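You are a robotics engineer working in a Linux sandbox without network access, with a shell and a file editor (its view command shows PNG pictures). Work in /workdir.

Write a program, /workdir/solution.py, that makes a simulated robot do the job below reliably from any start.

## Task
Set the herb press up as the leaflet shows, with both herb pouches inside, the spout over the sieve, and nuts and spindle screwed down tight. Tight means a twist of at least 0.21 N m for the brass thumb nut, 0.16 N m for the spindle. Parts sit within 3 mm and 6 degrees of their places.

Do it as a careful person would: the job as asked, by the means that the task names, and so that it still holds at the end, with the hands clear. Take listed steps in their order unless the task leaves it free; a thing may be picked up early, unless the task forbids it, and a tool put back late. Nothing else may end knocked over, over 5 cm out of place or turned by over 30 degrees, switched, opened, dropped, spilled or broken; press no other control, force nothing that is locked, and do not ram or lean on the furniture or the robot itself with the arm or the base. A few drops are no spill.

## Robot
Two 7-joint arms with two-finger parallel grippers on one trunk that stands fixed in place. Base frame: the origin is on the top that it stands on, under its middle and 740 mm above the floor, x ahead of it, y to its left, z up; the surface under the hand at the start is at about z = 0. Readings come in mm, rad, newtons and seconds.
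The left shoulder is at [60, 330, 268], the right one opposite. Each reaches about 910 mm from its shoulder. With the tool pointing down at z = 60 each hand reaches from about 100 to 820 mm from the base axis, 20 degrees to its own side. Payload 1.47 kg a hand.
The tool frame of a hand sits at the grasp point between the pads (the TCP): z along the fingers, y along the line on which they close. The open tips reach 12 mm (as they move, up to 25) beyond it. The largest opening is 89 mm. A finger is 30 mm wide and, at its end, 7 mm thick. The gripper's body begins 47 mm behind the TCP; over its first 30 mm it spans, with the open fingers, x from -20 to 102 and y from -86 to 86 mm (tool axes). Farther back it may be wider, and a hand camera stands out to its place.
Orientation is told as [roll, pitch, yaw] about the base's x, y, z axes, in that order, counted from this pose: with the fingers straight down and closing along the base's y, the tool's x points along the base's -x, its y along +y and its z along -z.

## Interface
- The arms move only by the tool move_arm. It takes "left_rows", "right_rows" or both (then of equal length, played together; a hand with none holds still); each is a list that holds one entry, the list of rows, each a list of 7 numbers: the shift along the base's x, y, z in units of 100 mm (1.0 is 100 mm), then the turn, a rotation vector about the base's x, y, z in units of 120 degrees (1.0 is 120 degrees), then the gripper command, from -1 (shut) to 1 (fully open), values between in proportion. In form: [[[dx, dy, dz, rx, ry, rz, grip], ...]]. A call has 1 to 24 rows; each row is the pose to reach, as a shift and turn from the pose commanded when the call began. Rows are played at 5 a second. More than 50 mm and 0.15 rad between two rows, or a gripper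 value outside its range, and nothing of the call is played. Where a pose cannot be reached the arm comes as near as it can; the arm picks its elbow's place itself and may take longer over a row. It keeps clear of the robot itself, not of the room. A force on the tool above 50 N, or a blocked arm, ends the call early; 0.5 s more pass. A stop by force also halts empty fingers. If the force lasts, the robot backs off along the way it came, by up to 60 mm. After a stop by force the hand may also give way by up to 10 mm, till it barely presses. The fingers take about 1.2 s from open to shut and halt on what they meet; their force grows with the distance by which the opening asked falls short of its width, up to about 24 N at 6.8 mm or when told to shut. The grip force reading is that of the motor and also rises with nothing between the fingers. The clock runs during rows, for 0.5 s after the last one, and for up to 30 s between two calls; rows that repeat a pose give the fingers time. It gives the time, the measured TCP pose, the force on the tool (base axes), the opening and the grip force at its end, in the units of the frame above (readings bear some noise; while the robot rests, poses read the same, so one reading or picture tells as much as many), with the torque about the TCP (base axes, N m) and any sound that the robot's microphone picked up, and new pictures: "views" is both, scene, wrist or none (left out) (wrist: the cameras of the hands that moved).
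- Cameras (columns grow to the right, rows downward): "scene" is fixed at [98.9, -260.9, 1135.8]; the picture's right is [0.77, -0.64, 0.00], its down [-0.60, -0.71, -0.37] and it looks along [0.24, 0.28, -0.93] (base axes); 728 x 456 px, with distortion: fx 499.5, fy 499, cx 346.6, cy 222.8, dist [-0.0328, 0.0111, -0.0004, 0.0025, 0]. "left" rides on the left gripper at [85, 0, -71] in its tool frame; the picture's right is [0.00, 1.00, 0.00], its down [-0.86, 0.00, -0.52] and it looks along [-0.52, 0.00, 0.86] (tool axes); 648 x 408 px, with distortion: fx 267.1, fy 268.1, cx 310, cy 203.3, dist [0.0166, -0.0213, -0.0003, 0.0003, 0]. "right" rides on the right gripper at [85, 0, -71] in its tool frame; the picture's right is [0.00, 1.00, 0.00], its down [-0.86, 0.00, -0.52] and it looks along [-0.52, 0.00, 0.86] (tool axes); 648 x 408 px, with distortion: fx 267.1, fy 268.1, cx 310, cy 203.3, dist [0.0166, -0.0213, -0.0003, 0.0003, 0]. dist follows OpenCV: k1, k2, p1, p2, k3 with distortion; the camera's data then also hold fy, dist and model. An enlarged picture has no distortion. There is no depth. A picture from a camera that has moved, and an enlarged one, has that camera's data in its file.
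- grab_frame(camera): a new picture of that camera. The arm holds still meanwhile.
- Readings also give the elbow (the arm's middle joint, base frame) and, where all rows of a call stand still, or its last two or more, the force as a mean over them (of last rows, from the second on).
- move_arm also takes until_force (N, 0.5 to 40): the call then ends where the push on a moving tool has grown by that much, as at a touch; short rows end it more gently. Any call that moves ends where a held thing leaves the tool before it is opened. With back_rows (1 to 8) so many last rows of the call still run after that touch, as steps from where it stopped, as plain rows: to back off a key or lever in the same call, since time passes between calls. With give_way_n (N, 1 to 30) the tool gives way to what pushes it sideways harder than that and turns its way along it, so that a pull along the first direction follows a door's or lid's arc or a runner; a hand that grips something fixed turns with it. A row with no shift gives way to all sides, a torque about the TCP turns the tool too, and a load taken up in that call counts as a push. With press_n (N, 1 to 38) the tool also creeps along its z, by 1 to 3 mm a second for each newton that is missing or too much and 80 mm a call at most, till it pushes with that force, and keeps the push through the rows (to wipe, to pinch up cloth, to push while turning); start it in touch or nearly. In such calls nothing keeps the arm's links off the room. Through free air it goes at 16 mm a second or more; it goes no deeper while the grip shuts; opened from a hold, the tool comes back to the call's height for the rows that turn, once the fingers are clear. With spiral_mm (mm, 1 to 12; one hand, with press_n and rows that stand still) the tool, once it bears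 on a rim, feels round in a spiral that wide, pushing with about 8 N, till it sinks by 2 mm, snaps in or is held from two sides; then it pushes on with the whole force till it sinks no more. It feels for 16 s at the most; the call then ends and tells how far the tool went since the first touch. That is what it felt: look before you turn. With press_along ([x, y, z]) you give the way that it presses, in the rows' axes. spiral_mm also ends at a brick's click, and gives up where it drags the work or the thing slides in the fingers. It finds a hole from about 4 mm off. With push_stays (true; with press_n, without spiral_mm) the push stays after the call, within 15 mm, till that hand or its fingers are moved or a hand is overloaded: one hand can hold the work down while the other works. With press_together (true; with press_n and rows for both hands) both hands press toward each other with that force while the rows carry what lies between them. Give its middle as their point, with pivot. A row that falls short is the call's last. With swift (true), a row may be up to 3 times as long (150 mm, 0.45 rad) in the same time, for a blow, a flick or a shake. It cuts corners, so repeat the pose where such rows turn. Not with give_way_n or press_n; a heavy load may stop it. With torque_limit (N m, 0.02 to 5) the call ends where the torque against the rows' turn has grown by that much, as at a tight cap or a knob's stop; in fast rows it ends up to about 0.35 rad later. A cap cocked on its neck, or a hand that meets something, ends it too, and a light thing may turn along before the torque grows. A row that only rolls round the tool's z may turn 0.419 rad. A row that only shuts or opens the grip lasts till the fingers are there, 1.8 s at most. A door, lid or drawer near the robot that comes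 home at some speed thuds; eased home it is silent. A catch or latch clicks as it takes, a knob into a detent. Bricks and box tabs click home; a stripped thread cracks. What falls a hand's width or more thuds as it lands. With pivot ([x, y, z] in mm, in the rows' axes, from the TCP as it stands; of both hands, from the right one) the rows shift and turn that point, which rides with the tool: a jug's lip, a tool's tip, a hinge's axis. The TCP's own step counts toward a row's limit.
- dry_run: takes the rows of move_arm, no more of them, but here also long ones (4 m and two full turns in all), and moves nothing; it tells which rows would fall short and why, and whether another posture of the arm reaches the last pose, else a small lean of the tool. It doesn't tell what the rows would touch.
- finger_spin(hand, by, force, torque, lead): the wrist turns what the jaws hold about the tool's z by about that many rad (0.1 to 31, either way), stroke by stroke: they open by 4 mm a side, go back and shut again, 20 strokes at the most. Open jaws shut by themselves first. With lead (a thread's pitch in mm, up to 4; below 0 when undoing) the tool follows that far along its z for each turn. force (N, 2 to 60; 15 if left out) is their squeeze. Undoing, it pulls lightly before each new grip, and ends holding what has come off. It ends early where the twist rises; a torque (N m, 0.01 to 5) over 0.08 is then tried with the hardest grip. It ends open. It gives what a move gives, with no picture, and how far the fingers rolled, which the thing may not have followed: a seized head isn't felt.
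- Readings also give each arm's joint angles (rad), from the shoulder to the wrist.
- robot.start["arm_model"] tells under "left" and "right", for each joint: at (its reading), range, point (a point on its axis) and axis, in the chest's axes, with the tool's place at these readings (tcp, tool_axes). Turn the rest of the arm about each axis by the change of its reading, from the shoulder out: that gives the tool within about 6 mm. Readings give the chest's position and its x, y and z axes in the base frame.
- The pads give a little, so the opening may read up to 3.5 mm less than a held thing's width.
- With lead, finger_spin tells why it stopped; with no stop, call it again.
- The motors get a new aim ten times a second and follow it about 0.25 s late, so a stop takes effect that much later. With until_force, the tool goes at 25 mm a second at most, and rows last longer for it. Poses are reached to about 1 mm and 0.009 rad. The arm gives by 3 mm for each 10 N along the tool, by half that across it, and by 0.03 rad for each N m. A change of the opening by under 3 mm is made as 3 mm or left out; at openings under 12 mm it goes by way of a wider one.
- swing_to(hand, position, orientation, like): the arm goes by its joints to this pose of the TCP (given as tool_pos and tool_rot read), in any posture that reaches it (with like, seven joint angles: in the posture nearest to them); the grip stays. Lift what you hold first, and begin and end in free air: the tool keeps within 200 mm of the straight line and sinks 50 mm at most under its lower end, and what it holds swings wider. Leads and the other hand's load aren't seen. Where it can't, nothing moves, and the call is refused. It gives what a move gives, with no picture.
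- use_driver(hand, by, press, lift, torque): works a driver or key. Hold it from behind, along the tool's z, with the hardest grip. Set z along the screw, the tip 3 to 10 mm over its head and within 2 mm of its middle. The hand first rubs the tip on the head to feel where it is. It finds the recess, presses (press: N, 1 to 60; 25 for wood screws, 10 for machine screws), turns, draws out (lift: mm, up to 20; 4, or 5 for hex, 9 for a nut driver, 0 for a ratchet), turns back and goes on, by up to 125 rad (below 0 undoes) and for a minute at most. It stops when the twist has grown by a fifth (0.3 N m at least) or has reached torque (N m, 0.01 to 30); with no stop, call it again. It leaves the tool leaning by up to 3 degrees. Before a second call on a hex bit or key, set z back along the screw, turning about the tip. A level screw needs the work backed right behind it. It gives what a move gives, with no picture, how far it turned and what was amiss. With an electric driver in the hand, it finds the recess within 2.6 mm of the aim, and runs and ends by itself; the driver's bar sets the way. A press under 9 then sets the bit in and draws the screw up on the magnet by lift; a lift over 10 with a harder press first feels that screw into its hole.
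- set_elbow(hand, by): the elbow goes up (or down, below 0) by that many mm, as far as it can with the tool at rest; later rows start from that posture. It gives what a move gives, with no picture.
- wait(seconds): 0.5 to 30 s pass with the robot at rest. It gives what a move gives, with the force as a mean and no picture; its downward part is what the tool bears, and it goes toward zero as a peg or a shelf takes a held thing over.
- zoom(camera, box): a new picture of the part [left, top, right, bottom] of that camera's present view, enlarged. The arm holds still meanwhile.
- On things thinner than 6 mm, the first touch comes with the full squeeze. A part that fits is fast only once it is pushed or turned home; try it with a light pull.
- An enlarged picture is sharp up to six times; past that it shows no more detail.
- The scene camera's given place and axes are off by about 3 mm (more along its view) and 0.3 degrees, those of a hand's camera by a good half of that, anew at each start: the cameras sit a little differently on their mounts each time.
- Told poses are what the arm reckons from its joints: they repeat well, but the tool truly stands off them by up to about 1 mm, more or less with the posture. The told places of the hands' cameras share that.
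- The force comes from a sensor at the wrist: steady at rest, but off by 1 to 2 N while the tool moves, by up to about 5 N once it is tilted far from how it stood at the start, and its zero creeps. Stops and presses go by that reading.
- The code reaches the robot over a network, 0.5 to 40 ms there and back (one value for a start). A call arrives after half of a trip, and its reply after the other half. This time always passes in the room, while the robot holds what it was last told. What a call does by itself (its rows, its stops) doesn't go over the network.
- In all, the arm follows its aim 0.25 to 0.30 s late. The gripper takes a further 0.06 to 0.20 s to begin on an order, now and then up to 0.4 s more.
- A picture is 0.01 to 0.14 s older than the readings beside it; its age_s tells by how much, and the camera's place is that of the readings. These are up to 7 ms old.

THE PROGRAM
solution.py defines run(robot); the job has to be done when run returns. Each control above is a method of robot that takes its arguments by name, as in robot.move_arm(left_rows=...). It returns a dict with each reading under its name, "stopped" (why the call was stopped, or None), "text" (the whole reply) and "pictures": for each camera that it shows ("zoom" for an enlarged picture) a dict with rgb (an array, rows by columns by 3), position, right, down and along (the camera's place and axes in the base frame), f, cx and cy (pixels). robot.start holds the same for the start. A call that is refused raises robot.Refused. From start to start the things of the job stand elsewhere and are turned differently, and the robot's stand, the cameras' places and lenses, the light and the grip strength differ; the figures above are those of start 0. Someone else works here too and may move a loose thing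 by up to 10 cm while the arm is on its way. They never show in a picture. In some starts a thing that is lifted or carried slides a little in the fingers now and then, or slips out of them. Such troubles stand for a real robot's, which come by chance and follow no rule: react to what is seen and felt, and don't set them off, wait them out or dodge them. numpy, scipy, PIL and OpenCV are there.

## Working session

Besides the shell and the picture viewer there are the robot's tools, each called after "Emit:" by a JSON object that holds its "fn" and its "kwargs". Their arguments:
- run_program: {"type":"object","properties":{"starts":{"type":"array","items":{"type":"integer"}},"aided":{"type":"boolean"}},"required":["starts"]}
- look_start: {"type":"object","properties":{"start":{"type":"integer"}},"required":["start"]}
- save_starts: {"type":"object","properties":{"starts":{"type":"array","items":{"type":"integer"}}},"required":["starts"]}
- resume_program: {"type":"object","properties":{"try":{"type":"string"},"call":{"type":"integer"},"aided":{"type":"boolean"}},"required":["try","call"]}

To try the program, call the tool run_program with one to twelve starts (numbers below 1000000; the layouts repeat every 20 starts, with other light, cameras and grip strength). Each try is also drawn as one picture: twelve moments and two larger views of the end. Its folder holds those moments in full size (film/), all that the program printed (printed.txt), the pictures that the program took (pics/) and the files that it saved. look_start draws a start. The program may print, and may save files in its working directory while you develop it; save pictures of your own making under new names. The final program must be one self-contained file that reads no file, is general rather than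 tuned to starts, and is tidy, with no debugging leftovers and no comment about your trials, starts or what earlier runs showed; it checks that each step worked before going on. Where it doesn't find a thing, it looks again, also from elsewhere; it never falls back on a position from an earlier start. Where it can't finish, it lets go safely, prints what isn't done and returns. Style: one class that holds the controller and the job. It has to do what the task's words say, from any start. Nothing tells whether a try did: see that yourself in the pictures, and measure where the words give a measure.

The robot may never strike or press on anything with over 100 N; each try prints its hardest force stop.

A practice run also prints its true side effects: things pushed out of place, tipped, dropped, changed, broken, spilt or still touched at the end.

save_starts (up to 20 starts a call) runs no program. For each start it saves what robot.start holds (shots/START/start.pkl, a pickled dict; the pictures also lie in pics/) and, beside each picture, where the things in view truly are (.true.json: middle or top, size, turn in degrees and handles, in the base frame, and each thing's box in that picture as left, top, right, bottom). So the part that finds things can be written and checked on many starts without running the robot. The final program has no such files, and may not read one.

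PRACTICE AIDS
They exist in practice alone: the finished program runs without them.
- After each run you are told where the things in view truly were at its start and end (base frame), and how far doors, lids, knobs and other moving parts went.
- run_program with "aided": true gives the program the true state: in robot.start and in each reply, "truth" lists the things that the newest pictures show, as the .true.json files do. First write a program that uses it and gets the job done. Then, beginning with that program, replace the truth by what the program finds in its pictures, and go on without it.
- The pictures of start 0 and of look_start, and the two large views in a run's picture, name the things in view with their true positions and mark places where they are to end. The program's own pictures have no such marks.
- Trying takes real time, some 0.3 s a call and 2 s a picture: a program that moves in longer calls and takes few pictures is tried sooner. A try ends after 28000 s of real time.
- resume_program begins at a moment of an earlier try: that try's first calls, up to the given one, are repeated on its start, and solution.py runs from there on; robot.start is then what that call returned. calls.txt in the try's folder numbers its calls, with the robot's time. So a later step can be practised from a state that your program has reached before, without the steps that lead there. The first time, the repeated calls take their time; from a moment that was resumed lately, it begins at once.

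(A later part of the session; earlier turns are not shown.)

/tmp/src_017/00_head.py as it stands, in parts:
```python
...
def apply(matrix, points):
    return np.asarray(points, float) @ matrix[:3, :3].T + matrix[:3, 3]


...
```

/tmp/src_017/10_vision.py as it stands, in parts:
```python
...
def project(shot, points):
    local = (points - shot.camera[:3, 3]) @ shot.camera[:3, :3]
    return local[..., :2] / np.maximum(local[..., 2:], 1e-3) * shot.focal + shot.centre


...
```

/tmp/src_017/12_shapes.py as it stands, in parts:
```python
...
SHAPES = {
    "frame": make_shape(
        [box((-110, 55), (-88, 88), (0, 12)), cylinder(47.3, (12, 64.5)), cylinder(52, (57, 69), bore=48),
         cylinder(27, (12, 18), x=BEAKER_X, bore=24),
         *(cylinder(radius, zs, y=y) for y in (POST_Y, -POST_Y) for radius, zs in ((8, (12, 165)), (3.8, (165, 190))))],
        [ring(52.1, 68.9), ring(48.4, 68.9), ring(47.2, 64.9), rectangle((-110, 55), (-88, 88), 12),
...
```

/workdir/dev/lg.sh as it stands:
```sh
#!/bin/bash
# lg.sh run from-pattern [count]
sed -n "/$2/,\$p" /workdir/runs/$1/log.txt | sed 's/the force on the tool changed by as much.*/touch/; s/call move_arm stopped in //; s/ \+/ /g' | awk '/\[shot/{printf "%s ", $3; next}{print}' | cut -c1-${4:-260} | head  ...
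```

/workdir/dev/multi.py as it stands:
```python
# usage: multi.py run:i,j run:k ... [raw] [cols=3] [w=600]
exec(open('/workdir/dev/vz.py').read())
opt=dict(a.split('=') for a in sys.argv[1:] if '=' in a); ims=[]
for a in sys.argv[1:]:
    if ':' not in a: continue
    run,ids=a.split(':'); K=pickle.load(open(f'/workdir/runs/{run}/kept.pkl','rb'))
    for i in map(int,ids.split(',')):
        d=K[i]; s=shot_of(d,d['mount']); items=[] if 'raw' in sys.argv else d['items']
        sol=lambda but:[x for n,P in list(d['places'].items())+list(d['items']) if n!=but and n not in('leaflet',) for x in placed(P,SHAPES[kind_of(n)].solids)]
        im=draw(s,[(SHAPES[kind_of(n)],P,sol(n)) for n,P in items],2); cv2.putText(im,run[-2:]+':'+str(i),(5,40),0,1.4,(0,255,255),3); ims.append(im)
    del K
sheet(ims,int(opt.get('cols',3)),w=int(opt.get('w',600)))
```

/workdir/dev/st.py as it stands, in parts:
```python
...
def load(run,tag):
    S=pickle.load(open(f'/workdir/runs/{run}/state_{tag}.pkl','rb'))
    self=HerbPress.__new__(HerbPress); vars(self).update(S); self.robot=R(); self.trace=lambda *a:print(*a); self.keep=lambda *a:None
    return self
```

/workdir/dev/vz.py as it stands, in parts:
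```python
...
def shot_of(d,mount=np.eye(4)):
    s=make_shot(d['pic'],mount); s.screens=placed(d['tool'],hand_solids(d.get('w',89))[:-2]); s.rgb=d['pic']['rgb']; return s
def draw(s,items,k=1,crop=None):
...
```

```bash
cd /workdir && dev/lg.sh 017_start10 "STEP spindle" 120 200 | cut -c1-200; echo ======; dev/lg.sh 017_start17 "STEP spindle" 40 200 | cut -c1-200; grep -n "found spindle" runs/017_start17/log.txt
```

```text
811 STEP spindle
811 take spindle right 44 31 None [-0.32 -0.47 0. 2.81 0.2 1.15 0.4 ] [ 0.62 -0.46 -0.45 2.8 0.12 0.95 0.94]
75 822 seen [ 316.16 -412.7 21.81] [ 0.6 -0.81 1.45] 1.567 0.68
76 828 seen [ 317.14 -411.83 20.37] [ 0.98 0.87 -1.44] 1.551 0.66
830 grip 52.0 27.9 [ 0.3 -0.1 0.8] [-0.21 0.03 0.57]
831 lifted 52.0 27.4 [ 0.3 -0.6 -0.5]
77 836 alternative 0.55 0.59 [-3.41 4.11 4.95]
836 load [ 1.34 0.01 -0.17] [27.72 -0.49 -9.32] 0.55
839 row 24 (right hand): touch
844 down [ 0.41 -0.24 -0.72] [-0.3 -0.4 1.1] 52.0
847 let go 65.5 [ 0.5 -0.1 0. ]
78 849 found spindle [ 290.3 -224.5 23.03] 92 0.63
79 80 81 82 83 84 85 86 87 866 found spindle [ 290.29 -221.05 22.92] 90 0.8
88 880 found spindle [ 289.08 -224.03 22.95] 87 0.6
89 880 found spindle [ 289.2 -224.18 23.02] 88 0.56
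880 take spindle right 39 32 block [ 1.02 -0.46 0. 2.93 -0.83 1.07 2.38] [ 0.49 -0.16 0. 2.62 -1.04 0.98 -0.86]
90 891 seen [ 344.45 -281.02 19.1 ] [-0.3 -0.76 -0.77] 1.522 0.46
91 896 seen [ 345.47 -280.3 18.36] [ 1.02 0.72 -0.74] 1.524 0.58
898 grip 52.0 27.0 [-0.5 -1.2 5. ] [0.2 0.28 0.59]
900 lifted 52.0 26.8 [-0.1 0. -0.2]
92 910 load [-2.33 -0.44 2.01] [20.51 -0.38 19.87] 0.59
910 block [ 1.73 0.87 -0.32] 0.89
914 row 4 (right hand): touch
915 down [-0.37 -0.36 27.36] [-0.3 0. 1.2] 52.0
917 row 4 (right hand): touch
918 down [ 1.03 0.34 27.36] [-0.3 -1. 1.4] 52.0
920 row 4 (right hand): touch
922 down [-0.57 0.14 27.06] [-0.3 -0.2 0.9] 52.0
923 row 4 (right hand): touch
925 down [ 0.63 -0.76 27.16] [-0.1 -0.3 1. ] 52.0
927 row 4 (right hand): touch
928 down [-0.17 0.34 27.26] [-0.4 -0.2 1. ] 52.0
930 row 4 (right hand): touch
931 down [-0.67 -0.66 27.36] [-0.5 -0.2 1.2] 52.0
933 row 4 (right hand): touch
934 down [ 0.13 0.74 27.16] [-0.2 -0.1 1.3] 52.0
93 938 load [ 0.17 -0.04 -0.29] [ 0.05 0.37 -0.06] 0.61
938 block [-0.38 -0.12 -0.21] 0.87
940 row 4 (right hand): touch
942 down [ 0.09 0.7 27.16] [-0.3 -0.2 0.7] 52.0
944 row 5 (right hand): touch
945 down [ 1.39 -0.7 26.96] [-0.2 -0.4 1.2] 52.0
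947 row 5 (right hand): touch
948 down [-1.11 0.1 27.06] [-0.2 -0.3 1.5] 52.0
950 row 4 (right hand): touch
952 down [ 0.59 -1.5 26.96] [-0.5 0.4 1.1] 52.0
954 row 4 (right hand): touch
955 down [-0.91 1.8 26.96] [ 0.4 -0.4 1. ] 52.0
957 row 5 (right hand): touch
958 down [-0.91 -1.5 26.96] [-0.3 -0.1 1.1] 52.0
960 row 5 (right hand): touch
962 down [ 1.29 1.1 27.16] [-0.4 -0.2 1.1] 52.0
94 965 load [ 0.18 0.05 -0.35] [-0.04 0.28 -0. ] 0.6
965 block [-0.07 0.07 -0.32] 0.87
968 row 4 (right hand): touch
969 down [ 0.01 0.39 27.45] [0.1 0. 0.3] 52.0
971 row 4 (right hand): touch
972 down [ 2.21 -0.31 27.25] [ 0.3 -0.3 0.4] 52.0
974 row 5 (right hand): touch
975 down [-2.79 -0.01 27.25] [-0.1 -0.3 0.9] 52.0
977 row 5 (right hand): touch
979 down [ 1.21 -2.01 27.05] [ 0. -0.2 0.9] 52.0
980 row 5 (right hand): touch
982 down [-0.99 1.49 27.05] [ 0. -0.2 0.8] 52.0
984 row 5 (right hand): touch
985 down [-0.89 -1.41 27.35] [ 0. -0.4 0.8] 52.0
987 row 4 (right hand): touch
988 down [ 1.01 1.79 27.05] [ 0. -0.3 0.6] 52.0
991 ERROR spindle it does not go into its seat
992 ERROR spindle there is no spot to put it down
994 ERROR spindle there is no spot to put it down
996 ERROR spindle there is no spot to put it down
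997 ERROR spindle there is no spot to put it down
999 ERROR spindle there is no spot to put it down
======
800 STEP spindle
800 take spindle right 15 37 None [-0.35 -0.06 0. 2.47 -0.03 0.7 0.61] [ 0.99 0.23 0. 2.1 -0. 0.81 0.21]
69 809 seen [ 392.37 -411.36 19.86] [-0.33 -1.9 -0.03] 1.541 0.63
70 814 seen [ 398.4 -406.76 18.28] [ 6.02 4.59 -1.58] 1.528 0.66
817 grip 52.4 26.3 [-0.2 0. 0.6] [-0.18 -0.11 -0.21]
818 lifted 52.4 26.9 [-0.2 0. -0.8]
71 832 load [0.11 2.41 0.41] [-22.18 -1.88 0.63] 0.44
836 row 24 (right hand): touch
841 down [-0.17 0.07 -0.6 ] [-0.2 0.2 0.2] 52.0
844 let go 66.0 [-0.3 0.1 0. ]
72 73 74 75 76 77 78 79 80 862 found spindle [314.91 85.69 22.98] 87 0.66
81 881 found spindle [316.01 86.75 23.03] 88 0.5
82 83 84 85 86 87 88 89 90 896 found spindle [316.22 86.57 23. ] 78 0.67
91 916 found spindle [315.63 86.42 23.04] 89 0.5
92 916 ERROR spindle it was not found
93 94 95 96 97 98 99 100 101 933 found spindle [314.72 85.16 23.01] 86 0.63
102 952 found spindle [315.84 86.44 22.95] 90 0.5
103 104 105 106 107 108 109 110 111 964 found spindle [314.6 85.11 23.03] 86 0.71
112 984 found spindle [315.38 88.44 23.01] 93 0.49
113 984 ERROR spindle it was not found
114 115 116 117 118 119 120 121 122 997 found spindle [314. 85.85 23. ] 87 0.63
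123 1010 found spindle [313.95 85.24 22.98] 88 0.48
124 125 126 127 128 129 130 131 132 1020 found spindle [314.53 86.04 23.03] 88 0.64
133 1033 found spindle [315.75 86.58 23.04] 92 0.49
134 1033 ERROR spindle it was not found
135 136 137 138 139 140 141 142 143 1044 found spindle [313.3 86.08 23.02] 88 0.64
144 1059 found spindle [315.39 86.97 23.01] 87 0.55
145 146 147 148 149 150 151 152 153 1070 found spindle [315.07 85.51 23.01] 86 0.69
154 1083 found spindle [316.93 86.88 22.98] 87 0.49
155 1083 ERROR spindle it was not found
156 157 158 159 160 161 162 163 164 1095 found spindle [317.39 87.9 22.98] 80 0.68
165 1112 found spindle [315.15 85.2 22.99] 87 0.53
166 167 168 169 170 171 172 173 174 1122 found spindle [315.11 85.1 23.01] 88 0.6
175 1138 found spindle [314.89 84.03 23.02] 87 0.53
176 1138 ERROR spindle it was not found
177 178 179 180 181 182 183 184 185 1152 found spindle [314.93 85.71 22.99] 87 0.65
186 1171 found spindle [316.34 86.75 23. ] 88 0.55
187 188 189 190 191 192 193 194 195 1183 found spindle [315.06 85.17 22.99] 87 0.61
196 1200 found spindle [316.37 86.38 23.04] 89 0.52
197 1200 ERROR spindle it was not found
31:38 found spindle [ 439.32 -473.16   22.97] 88 0.79
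331:862 found spindle [314.91  85.69  22.98] 87 0.66
333:881 found spindle [316.01  86.75  23.03] 88 0.5
343:896 found spindle [316.22  86.57  23.  ] 78 0.67
345:916 found spindle [315.63  86.42  23.04] 89 0.5
357:933 found spindle [314.72  85.16  23.01] 86 0.63
359:952 found spindle [315.84  86.44  22.95] 90 0.5
369:964 found spindle [314.6   85.11  23.03] 86 0.71
371:984 found spindle [315.38  88.44  23.01] 93 0.49
383:997 found spindle [314.    85.85  23.  ] 87 0.63
385:1010 found spindle [313.95  85.24  22.98] 88 0.48
395:1020 found spindle [314.53  86.04  23.03] 88 0.64
397:1033 found spindle [315.75  86.58  23.04] 92 0.49
409:1044 found spindle [313.3   86.08  23.02] 88 0.64
411:1059 found spindle [315.39  86.97  23.01] 87 0.55
421:1070 found spindle [315.07  85.51  23.01] 86 0.69
423:1083 found spindle [316.93  86.88  22.98] 87 0.49
435:1095 found spindle [317.39  87.9   22.98] 80 0.68
437:1112 found spindle [315.15  85.2   22.99] 87 0.53
447:1122 found spindle [315.11  85.1   23.01] 88 0.6
449:1138 found spindle [314.89  84.03  23.02] 87 0.53
461:1152 found spindle [314.93  85.71  22.99] 87 0.65
463:1171 found spindle [316.34  86.75  23.  ] 88 0.55
473:1183 found spindle [315.06  85.17  22.99] 87 0.61
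475:1200 found spindle [316.37  86.38  23.04] 89 0.52
```

```bash
cd /workdir && for n in 3 19; do dev/lg.sh 017_start$n "STEP spindle" 60 200 | cut -c1-200; echo =====; done; grep -h -B6 -A6 "no longer" runs/017_start3/log.txt runs/017_start10/log.txt | cut -c1-160; dev/lg.sh 017_start16 "STEP plunger" 40 200
```

```text
819 STEP spindle
819 take spindle right 14 36 block [ 0.41 -0.11 0. 2.63 0.49 0.34 2.23] [ 1.04 0.46 0. 2.03 -1.22 1.37 2.48]
74 827 seen [500.76 -91.67 20.89] [ 0.44 0.37 -0.46] 1.561 0.79
75 833 seen [501.29 -90.91 19.88] [ 0.53 0.76 -1.01] 1.55 0.78
835 grip 51.5 27.2 [ 0.3 -0.3 -0.1] [ 0.1 -0.13 0.44]
836 lifted 51.5 26.7 [ 0.6 0. -1.1]
76 850 load [-0.23 -0.13 -0.35] [-27.35 -0.02 11.23] 0.7
850 block [ 0.62 -0.55 0.01] 0.82
853 row 24 (right hand): touch
859 down [ 0.46 0.36 -1.78] [0.1 1.1 0.3] 51.5
862 let go 65.5 [-0.4 1.5 -0.2]
862 take spindle left 44 72 frame [ 0.73 0.38 0. 1.7 0. 1.05 -0.49] [ 0.26 -0.44 0. 2.25 -0. 1.33 2.35]
77 870 block [ 0.19 -0.17 -0.37] 0.79
870 seen [486.36 -50.68 3.91] [-0.8 -0.31 1.63] 0.01 0.78
78 875 block [-0. 0.47 -0.38] 0.82
875 seen [486.41 -50.23 3.79] [ 0.04 0.45 -0.12] 0.018 0.78
877 grip 44.8 27.5 [0.5 0.6 0. ] [0.33 0.11 0.21]
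879 lifted 44.8 27.1 [ 0.7 0.5 -1.1]
79 887 load [-2.52 -0.68 0.54] [ 0.12 -0.84 0.65] 0.68
887 frame [-0.21 0.44 0.07] 0.83
890 row 9 (left hand): touch
893 down [ 0.69 -0.17 3.07] [0.8 0.6 0.1] 44.8
898 turned [397.09 241.08 176.55] -0.086 [-1.1 0.3 -0.6] [0.02, 0.28, 0.03]
903 turned [398.87 238.84 173.85] -2.435 [ 2.1 -2.9 2.7] [-0.11, -0.11, 0.05]
903 row 4 (left hand): touch
904 pulled True [398.96 238.85 173.86] [ 3.5 -2.7 -1.2]
907 let go 59.2 [ 0.7 0.4 -0.3]
80 907 frame [-0.22 -0.09 -0.05] 0.81
907 seated spindle [ 0.38 -0.36 17.74] [-0.07 -0.17 5.22] 0.77
81 913 frame [ 0.23 -0.36 -0.01] 0.8
913 seated spindle [ 0.66 0.06 17.52] [ 0.15 -0.27 5.23] 0.77
925 shut 44.8 [-1. -2.5 0.2] [-0.01, 0.08, 0.06]
929 stroke 5.1 17.7 [398. 239.4 264.4] 2.459 [0.5 0.2 0. ] [-0.02, 0.04, -0.01]
937 shut 44.8 [-2. 0. 0.7] [-0.07, 0.09, 0.04]
942 stroke 5.22 12.5 [397.7 239.7 260.9] 2.45 [ 0.3 0.3 -0.1] [-0.11, 0.09, 0.03]
950 shut 44.8 [-2. -0.2 0.9] [-0.06, 0.12, 0.03]
955 stroke 5.23 7.3 [397.9 239.8 257.7] 2.449 [-2.9 -0.7 0.4] [-0.04, 0.05, 0.05]
963 shut 44.8 [-1.5 -2.2 0.5] [-0.05, 0.05, 0.05]
968 stroke 5.24 2.0 [398.1 239.7 254.3] 2.436 [ 0.8 0.8 -0.3] [-0.08, 0.12, -0.01]
976 shut 44.8 [-2.6 -0.1 1. ] [-0.06, 0.04, 0.03]
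978 stroke 2.02 0.0 [396.3 239.2 252.9] -0.56 [-6. -0.8 1.6] [-0.06, 0.06, 0.05]
980 call finger_spin the twist at the wrist rose to the torque asked for
1010 spun [396.6 239.3 249.7] [0.0, 0.002, 1.637] 67.2 ['fingers rolled: 5.725', 'strokes: 4', 'stopped: the twist at the wrist rose to the torque asked for']
1021 probe [(45.2, 0.01), 0.21, 0.31, 0.32, 0.3, 0.3, 0.32, 0.49] [ 0.2 0.5 -0.2]
82 1024 frame [ 0.21 -0.22 0.01] 0.79
1024 seated spindle [-0.2 1. -1.57] [ 0.34 -0.17 29.87] 0.82
83 84 
=====
797 STEP spindle
797 take spindle right 7 58 None [-0.3 -0.2 0. 2.61 -0.01 0.76 -0.31] [ 1.12 0.19 0. 2.15 -0. 0.8 -0.45]
71 806 seen [ 474.97 -433.04 22.48] [0.87 1.15 0.92] 1.565 0.69
72 811 seen [ 474.83 -433.29 20.49] [-0.13 -0.25 -1.98] 1.544 0.72
814 grip 51.4 27.7 [ 0.2 0.4 -0.4] [-0.49 0.35 0.25]
815 lifted 51.4 27.5 [-0.3 0.4 -1.3]
73 831 load [-1.01 0.36 0.2 ] [28.18 0.25 0.22] 0.65
834 row 24 (right hand): touch
839 down [ 0.05 -0.11 -0.52] [ 0.2 0.7 -0.4] 51.4
842 let go 65.5 [ 0.1 0.6 -0.2]
74 843 found spindle [271.14 106.77 22.95] 89 0.76
75 76 77 78 79 80 81 82 83 863 found spindle [270.06 104.91 22.97] 90 0.93
84 881 found spindle [269.48 104.87 23. ] 90 0.68
85 881 found spindle [272.49 105.82 23.02] 90 0.48
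881 take spindle right 29 19 block [1.09 0.06 0. 2.44 0.54 0.37 2.13] [ 0.8 0.37 -0.45 2.21 -0.82 1.44 2.56]
86 894 seen [270.24 184.23 21.86] [ 1.83 -0.48 -1.37] 1.571 0.79
87 900 seen [270.48 185.16 21.3 ] [ 0.24 0.93 -0.56] 1.563 0.79
902 grip 51.4 27.5 [0. 0.3 0. ] [-0.22 -0.95 0.39]
903 lifted 51.4 27.2 [ 0.1 0.4 -0.8]
88 918 load [-0.18 -0.73 0.76] [ 27.56 0.66 -10.93] 0.6
918 block [-0.1 -0.29 -0.04] 0.92
921 row 24 (right hand): touch
926 down [-0.16 0.2 -1.76] [-0.2 0.4 0.9] 51.4
929 let go 65.5 [-0.2 0.6 0.6]
929 take spindle right 53 67 frame [ 0.28 -0.25 -0.45 2.45 -0.13 0.92 2.19] [ 0.65 -0.4 0. 2.22 -0. 1.32 -2.48]
89 935 block [ 0. 0.46 -0.16] 0.81
935 seen [ 436.61 -400.45 3.93] [ 0.2 -0. 1.73] 0.015 0.79
90 940 block [ 0.34 0.39 -0.07] 0.8
940 seen [ 436.03 -399.88 4.09] [-0.58 0.57 0.16] 0.021 0.77
942 grip 45.1 27.5 [0.3 0.5 0. ] [-0.05 -0.52 -0.11]
944 lifted 44.8 27.7 [ 0.1 0.4 -1.4]
91 959 load [1.54 0.88 0.12] [-0.2 0.87 -0.01] 0.68
959 frame [0.36 0.02 0. ] 0.74
962 row 8 (right hand): touch
965 down [-0.3 0.18 2.77] [ 0.2 0.7 -1.5] 44.8
970 turned [ 346.02 -109.86 174.08] 0.009 [-6.1 -5.8 1.9] [0.01, -0.04, 0.05]
975 turned [ 346.3 -109.03 172.37] 2.416 [-4.4 -0.2 2.8] [0.05, 0.29, 0.05]
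975 row 4 (right hand): touch
976 pulled True [ 346.4 -109.13 172.37] [-4.7 0.6 0.4]
980 let go 59.2 [ 0. 0.8 -0.3]
92 980 frame [ 0.11 -0.41 -0. ] 0.82
980 seated spindle [ 1.3 2.04 14.88] [ 0.18 -0.4 -1.29] 0.81
93 985 frame [0.28 0.6 0.05] 0.8
985 seated spindle [-0.26 1.04 16.16] [ 0.03 0.08 -1.69] 0.79
996 shut 44.8 [ 0. 0.7 -0.6] [-0.11, 0.03, -0.02]
1000 stroke 5.01 15.7 [ 346.3 -109.1 262.7] 2.499 [ 0. 0.5 -0.5] [-0.06, 0.01, -0.01]
1008 shut 44.8 [ 0. 0.5 -0.5] [-0.09, 0.02, 0.01]
1012 stroke 5.21 10.4 [ 346.2 -109. 259.9] 2.475 [-0.2 0.7 -0.5] [-0.13, 0.01, -0.03]
1020 shut 44.8 [ 0. 0.3 -0.4] [-0.06, 0.01, 0.01]
1025 stroke 5.24 5.2 [ 346.4 -108.3 256.4] 2.475 [-0.7 0.5 -0.2] [-0.08, 0.01, 0.01]
1033 shut 44.8 [-0.1 0.5 -0.1] [-0.06, 0.01, 0.0]
1037 stroke 5.2 0.0 [ 346.2 -108.7 253. ] 2.45 [-0.4 1. -0.6] [-0.12, 0.0, -0.02]
1039 call finger_spin the twist at the wrist rose to the torque asked for
1076 spun [ 346. -109.2 249.1] [0.003, 0.003, 2.983] 67.3 ['fingers rolled: 5.323', 'strokes: 4', 'stopped: the twist at the wrist rose to the torque asked for']
1087 probe [(45.1, 0.0), 0.21, 0.29, 0.3, 0.31, 0.29, 0.31, 0.3, 0.48] [ 0. 0.3 -0.8]
94 1090 frame [-0.48 -0.1 -0.12] 0.82
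1090 seated spindle [-0.87 1.12 -1.29] [ 0.19 0.25 45.92] 0.84
95 96 
=====
232 STEP disc
232 take disc left 52 12 frame [-0.78 -0.01  0.    2.43  0.    0.71 -1.83] [ 0.26 -0.25  0.    2.62  0.    0.77 -1.83]
241   [shot 31 ]
241    seen [352.15 617.55  -0.12] [ 0.77 -0.82 -0.1 ] 0.0 0.82
246   [shot 32 ]
246    seen [343.72 617.54  -0.07] [-8.43 -0.01  0.06] 0.0 0.08
246 ERROR disc it is no longer where it was
252   [shot 33 ]
252 found disc [376.96 556.54   4.58] 0 0.86
252   [shot 34 ]
252 found disc [376.84 556.48   4.63] 0 0.86
252    marks 0.88
252 take disc left 52 12 frame [-0.62 -0.07  0.    2.5   0.    0.71 -0.97] [ 0.26 -0.25  0.    2.62  0.    0.77 -0.78]
--
93 STEP sieve
94 take sieve left 38 34 None [ 1.09 -0.54  0.    2.86  0.02  1.33  0.03] [0.07 0.23 0.   2.07 0.04 1.34 0.05]
102   [shot 18 ]
102    seen [123.52 201.34  -0.  ] [0.94 0.89 0.01] 0.0 0.85
106   [shot 19 ]
106    seen [117.77 193.72   0.07] [-5.75 -7.62  0.07] 0.001 0.22
106 ERROR sieve it is no longer where it was
116   [shot 20 ]
116 found sieve [165.3  121.55  10.33] 0 0.82
116   [shot 21 ]
116 found sieve [165.48 121.46  10.27] 0 0.89
116 take sieve right 22 18 frame [ 0.9   0.15  0.45  2.23 -0.1   0.78  1.06] [ 0.58 -0.13  0.45  2.56  0.09  0.71  0.96]
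131   [shot 22 ]
376 STEP plunger
376 take plunger left 15 36 frame [ 1.22 0.53 0. 1.63 -0. 0.99 2.62] [ 0.86 0.17 0. 1.91 -0. 1.06 1.91]
46 384 seen [ 263. -232.02 0.29] [ 0.18 -0.03 0.26] 0.0 0.82
47 388 seen [ 263.08 -231.88 0.13] [ 0.08 0.14 -0.15] 0.0 0.75
390 grip 22.1 28.1 [ 0.5 -0.3 0.1] [ 0.09 -0.28 -0.75]
392 lifted 22.1 27.4 [ 0.5 -0.4 -0.6]
48 399 load [ 0.86 -0.32 0.14] [ 0.2 -0.01 -0. ] 0.65
399 frame [ 0.21 0.47 -0.17] 0.66
402 row 18 (left hand): touch
406 down [ 0.34 -0.26 0.67] [ 0.2 -0.7 0.8] 22.1
409 let go 33.6 [ 0.5 0.1 -0.3]
49 409 frame [-0.24 -0.41 0.34] 0.74
409 seated plunger [ 1.7 -2.54 -0.01] [0.15 0.23 0. ] 0.75
50 410 frame [0.18 0.24 0.38] 0.78
410 seated plunger [ 1.72 -2.57 0.03] [0.14 0.09 0. ] 0.8
51 412 frame [ 0.03 -0.08 -0.11] 0.69
412 seated plunger [ 1.74 -2.66 0.06] [0.45 0. 0. ] 0.76
52 412 frame [-0.22 -0.13 0.01] 0.68
412 seated plunger [ 2.58 -2.18 3.29] [-0.15 -0.9 -0. ] 0.73
412 ERROR plunger it does not sit right
412 take plunger left 38 35 frame [ 0.87 0.16 0. 1.89 -0.01 1.08 2.26] [ 0.86 0.17 0. 1.91 -0. 1.06 2.25]
53 415 seen [398.26 -61.67 121.87] [ 0.17 1.22 -0.02] 0.016 0.66
54 419 seen [398.7 -61.03 121.8 ] [ 0.44 0.64 -0.07] 0.016 0.48
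419 ERROR plunger it is no longer where it was
55 56 57 58 59 60 61 62 63 440 found crossbar [ 399.45 -359.9 7.9 ] 0 0.9
440 found nut 1 [ 483.37 -244.04 37.97] 0 0.85
440 found nut 2 [ 483.84 -293.81 37.99] 0 0.84
440 found spindle [ 476.44 -404.32 23.01] 87 0.65
64 65 66 67 68 69 70 71 72 481 found crossbar [ 400.78 -360.92 7.9 ] 0 0.92
481 found nut 1 [ 484.81 -244.85 37.98] 0 0.85
481 found nut 2 [ 485.65 -294.96 37.98] 0 0.82
481 found spindle [ 479.79 -407.03 23.02] 90 0.59
481 found plunger [ 124.34 -352.09 17.87] 117 0.52
481 ERROR plunger no arm reaches over it
481 ERROR plunger no arm can take it
481 ERROR plunger no arm can take it
481 ERROR plunger no arm can take it
73 74 
```

```bash
cd /workdir && python dev/multi.py 017_start10:75,76,77,88,89,90,91,92,93 cols=3 w=620
```

```text
(no output)
```

View /workdir/dev/a.png

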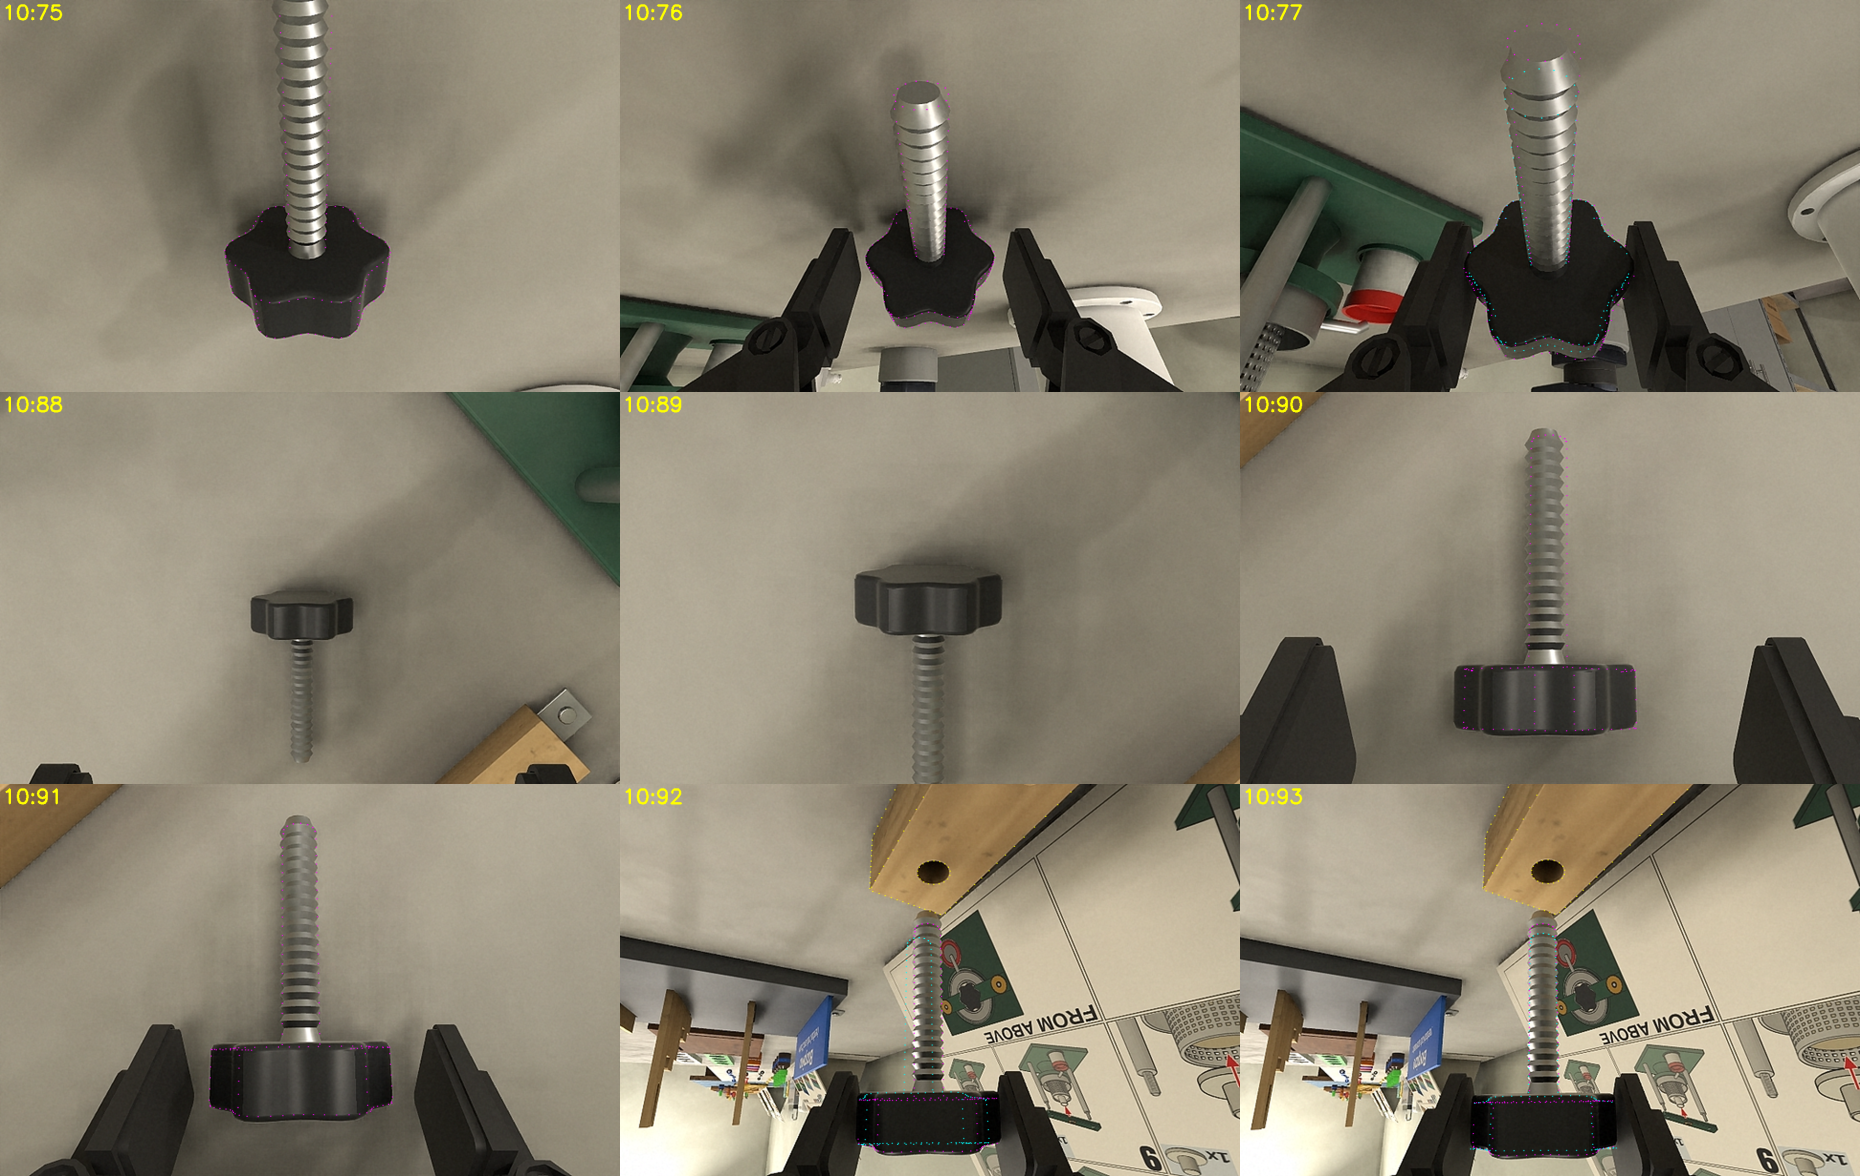

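```bash
cd /workdir && tail -5 runs/017_start10/calls.txt | cut -c1-300; cat dev/vz.py; python - <<'EOF'
exec(open('/workdir/dev/vz.py').read())
K=pickle.load(open('runs/017_start10/kept.pkl','rb'))
for i in (90,91,92,93,94):
    d=K[i]
    for n,P in d['items']:
        print(i,n,P[:3,3].round(1),P[:3,2].round(3),apply(P,[0,0,43.25]).round(1),'tool',d['tool'][:3,3].round(1))
EOF
python dev/multi.py 017_start17:69,70,71,72,81,91 cols=3 w=620
```

```text
608 993.9 s wait
609 995.5 s wait
610 997.0 s wait
611 998.6 s wait
612 1000.2 s wait
import sys,time,pickle,glob
sys.path.insert(0,'/workdir/dev')
for f in sorted(glob.glob('/workdir/src/[01]*.py')): exec(open(f).read())
np.set_printoptions(precision=2,suppress=True,linewidth=170)
from data import *
def shot_of(d,mount=np.eye(4)):
    s=make_shot(d['pic'],mount); s.screens=placed(d['tool'],hand_solids(d.get('w',89))[:-2]); s.rgb=d['pic']['rgb']; return s
def draw(s,items,k=1,crop=None):
    im=cv2.resize(s.rgb[:,:,::-1],None,fx=k,fy=k,interpolation=cv2.INTER_CUBIC); U=[]
    for j,(shape,place,*scr) in enumerate(items):
        e,_=visible_edges(s,shape,place,*scr); u=project(s,apply(place,e[0])); U.append(u)
        for p in u: cv2.circle(im,tuple(np.round(((p+.5)*k-.5)*16).astype(int)),10,[(255,0,255),(255,255,0),(0,255,255),(0,0,255)][j%4],-1,cv2.LINE_AA,4)
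    if crop and len(np.vstack(U)):
        U=np.vstack(U)*k; c=(U.max(0)+U.min(0))/2; r=max(np.ptp(U,axis=0)/[1.58,1])*.6
        M=np.array([[1,0,-c[0]+r*1.58],[0,1,-c[1]+r]],float); im=cv2.warpAffine(im,M,(int(r*3.16),int(r*2)))
    return im
def sheet(ims,cols,out='/workdir/dev/a.png',w=640):
    ims=[cv2.resize(i,(w,int(w*.633)),interpolation=cv2.INTER_AREA) for i in ims]
    while len(ims)%cols: ims.append(ims[0]*0)
    cv2.imwrite(out,np.vstack([np.hstack(ims[i:i+cols]) for i in range(0,len(ims),cols)]))
def rest_of(t):
    k=t['kind']; c=t['c']
    if k=='spindle':
        if t['tilt']<20: return pose(np.eye(3),[c[0],c[1],4])
        return None
    if k=='crossbar': return pose(yawed(t['yaw']+np.pi/2),[c[0],c[1],0])
    if k=='leaflet': return pose(yawed(t['yaw']+np.pi/2),[c[0]-96,c[1],0])
    return pose(yawed(t['yaw']),[c[0],c[1],30 if k=='nut' else 0])
90 spindle [ 344.4 -281.    19.1] [-0.7   0.71  0.05] [ 314.2 -250.2   21.2] tool [ 282.9 -217.5  112.9]
91 spindle [ 345.5 -280.3   18.4] [-0.7   0.71  0.05] [ 315.  -249.7   20.4] tool [ 283.2 -218.2   32.9]
92 spindle [ 435.9 -304.2   53.4] [0.01 0.01 1.  ] [ 436.3 -303.9   96.7] tool [ 429.6 -292.1  141.2]
92 spindle [ 437.7 -315.2   54.4] [-0.04  0.1   0.99] [ 435.9 -311.    97.4] tool [ 429.6 -292.1  141.2]
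92 block [ 436.2 -299.1   -0.4] [ 0. -0.  1.] [ 436.2 -299.1   42.9] tool [ 429.6 -292.1  141.2]
93 spindle [ 436.  -304.4   53.4] [0.01 0.01 1.  ] [ 436.4 -304.1   96.7] tool [ 429.4 -292.1  141. ]
93 spindle [ 439.3 -309.9   54.5] [-0.05  0.09  0.99] [ 437.3 -306.    97.5] tool [ 429.4 -292.1  141. ]
93 block [ 435.8 -299.2   -0.2] [ 0. -0.  1.] [ 435.8 -299.2   43. ] tool [ 429.4 -292.1  141. ]
94 spindle [ 435.1 -303.3   53.4] [ 0.02 -0.    1.  ] [ 436.  -303.5   96.6] tool [ 429.4 -291.9  141. ]
94 spindle [ 435.1 -303.3   53.4] [ 0.02 -0.01  1.  ] [ 436.  -303.6   96.6] tool [ 429.4 -291.9  141. ]
94 block [ 435.8 -299.2   -0.3] [ 0. -0.  1.] [ 435.8 -299.2   42.9] tool [ 429.4 -291.9  141. ]
```

View /workdir/dev/a.png

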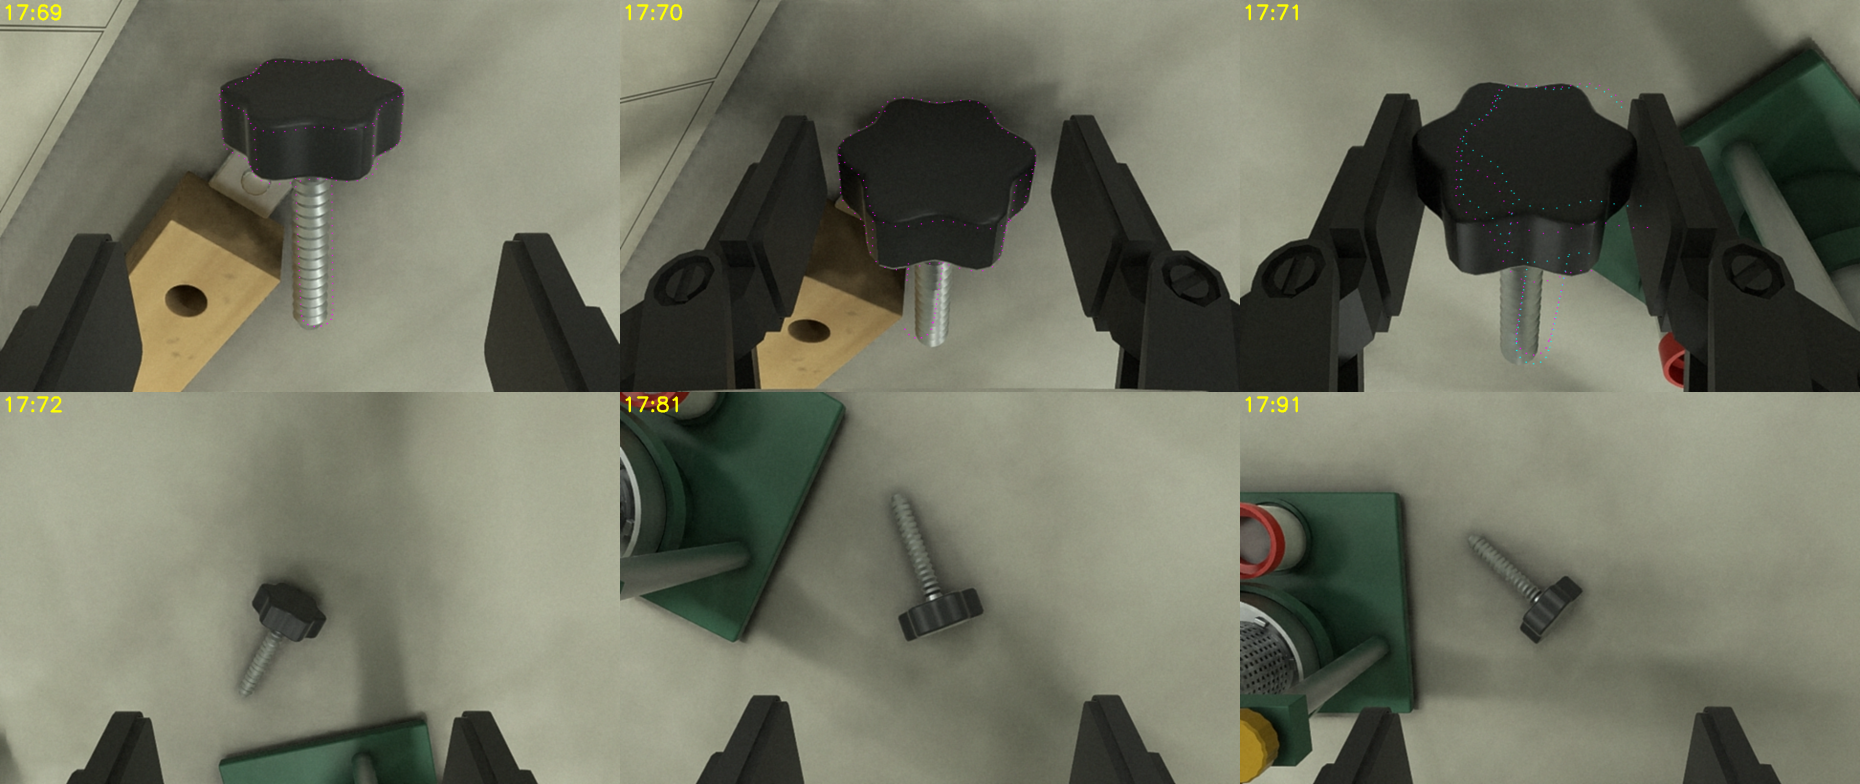

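```bash
cd /workdir && python - <<'EOF'
exec(open('/workdir/dev/vz.py').read())
K=pickle.load(open('runs/017_start10/kept.pkl','rb')); ims=[]
for i,j in ((94,0),(91,0),(75,0)):
    d=K[i]; s=shot_of(d,d['mount']); P=d['items'][j][1]
    im=draw(s,[(SHAPES['spindle'],P)],3); u=project(s,apply(P,[[0,0,43]]))[0]*3
    x=int(np.clip(u[0]-320,0,im.shape[1]-640)); ims.append(im[:1220,x:x+640]); print(s.focal,s.size)
cv2.imwrite('dev/a.png',np.hstack(ims))
EOF
```

```text
330.7 [648 411]
410.0 [648 411]
511.7 [648 411]
```

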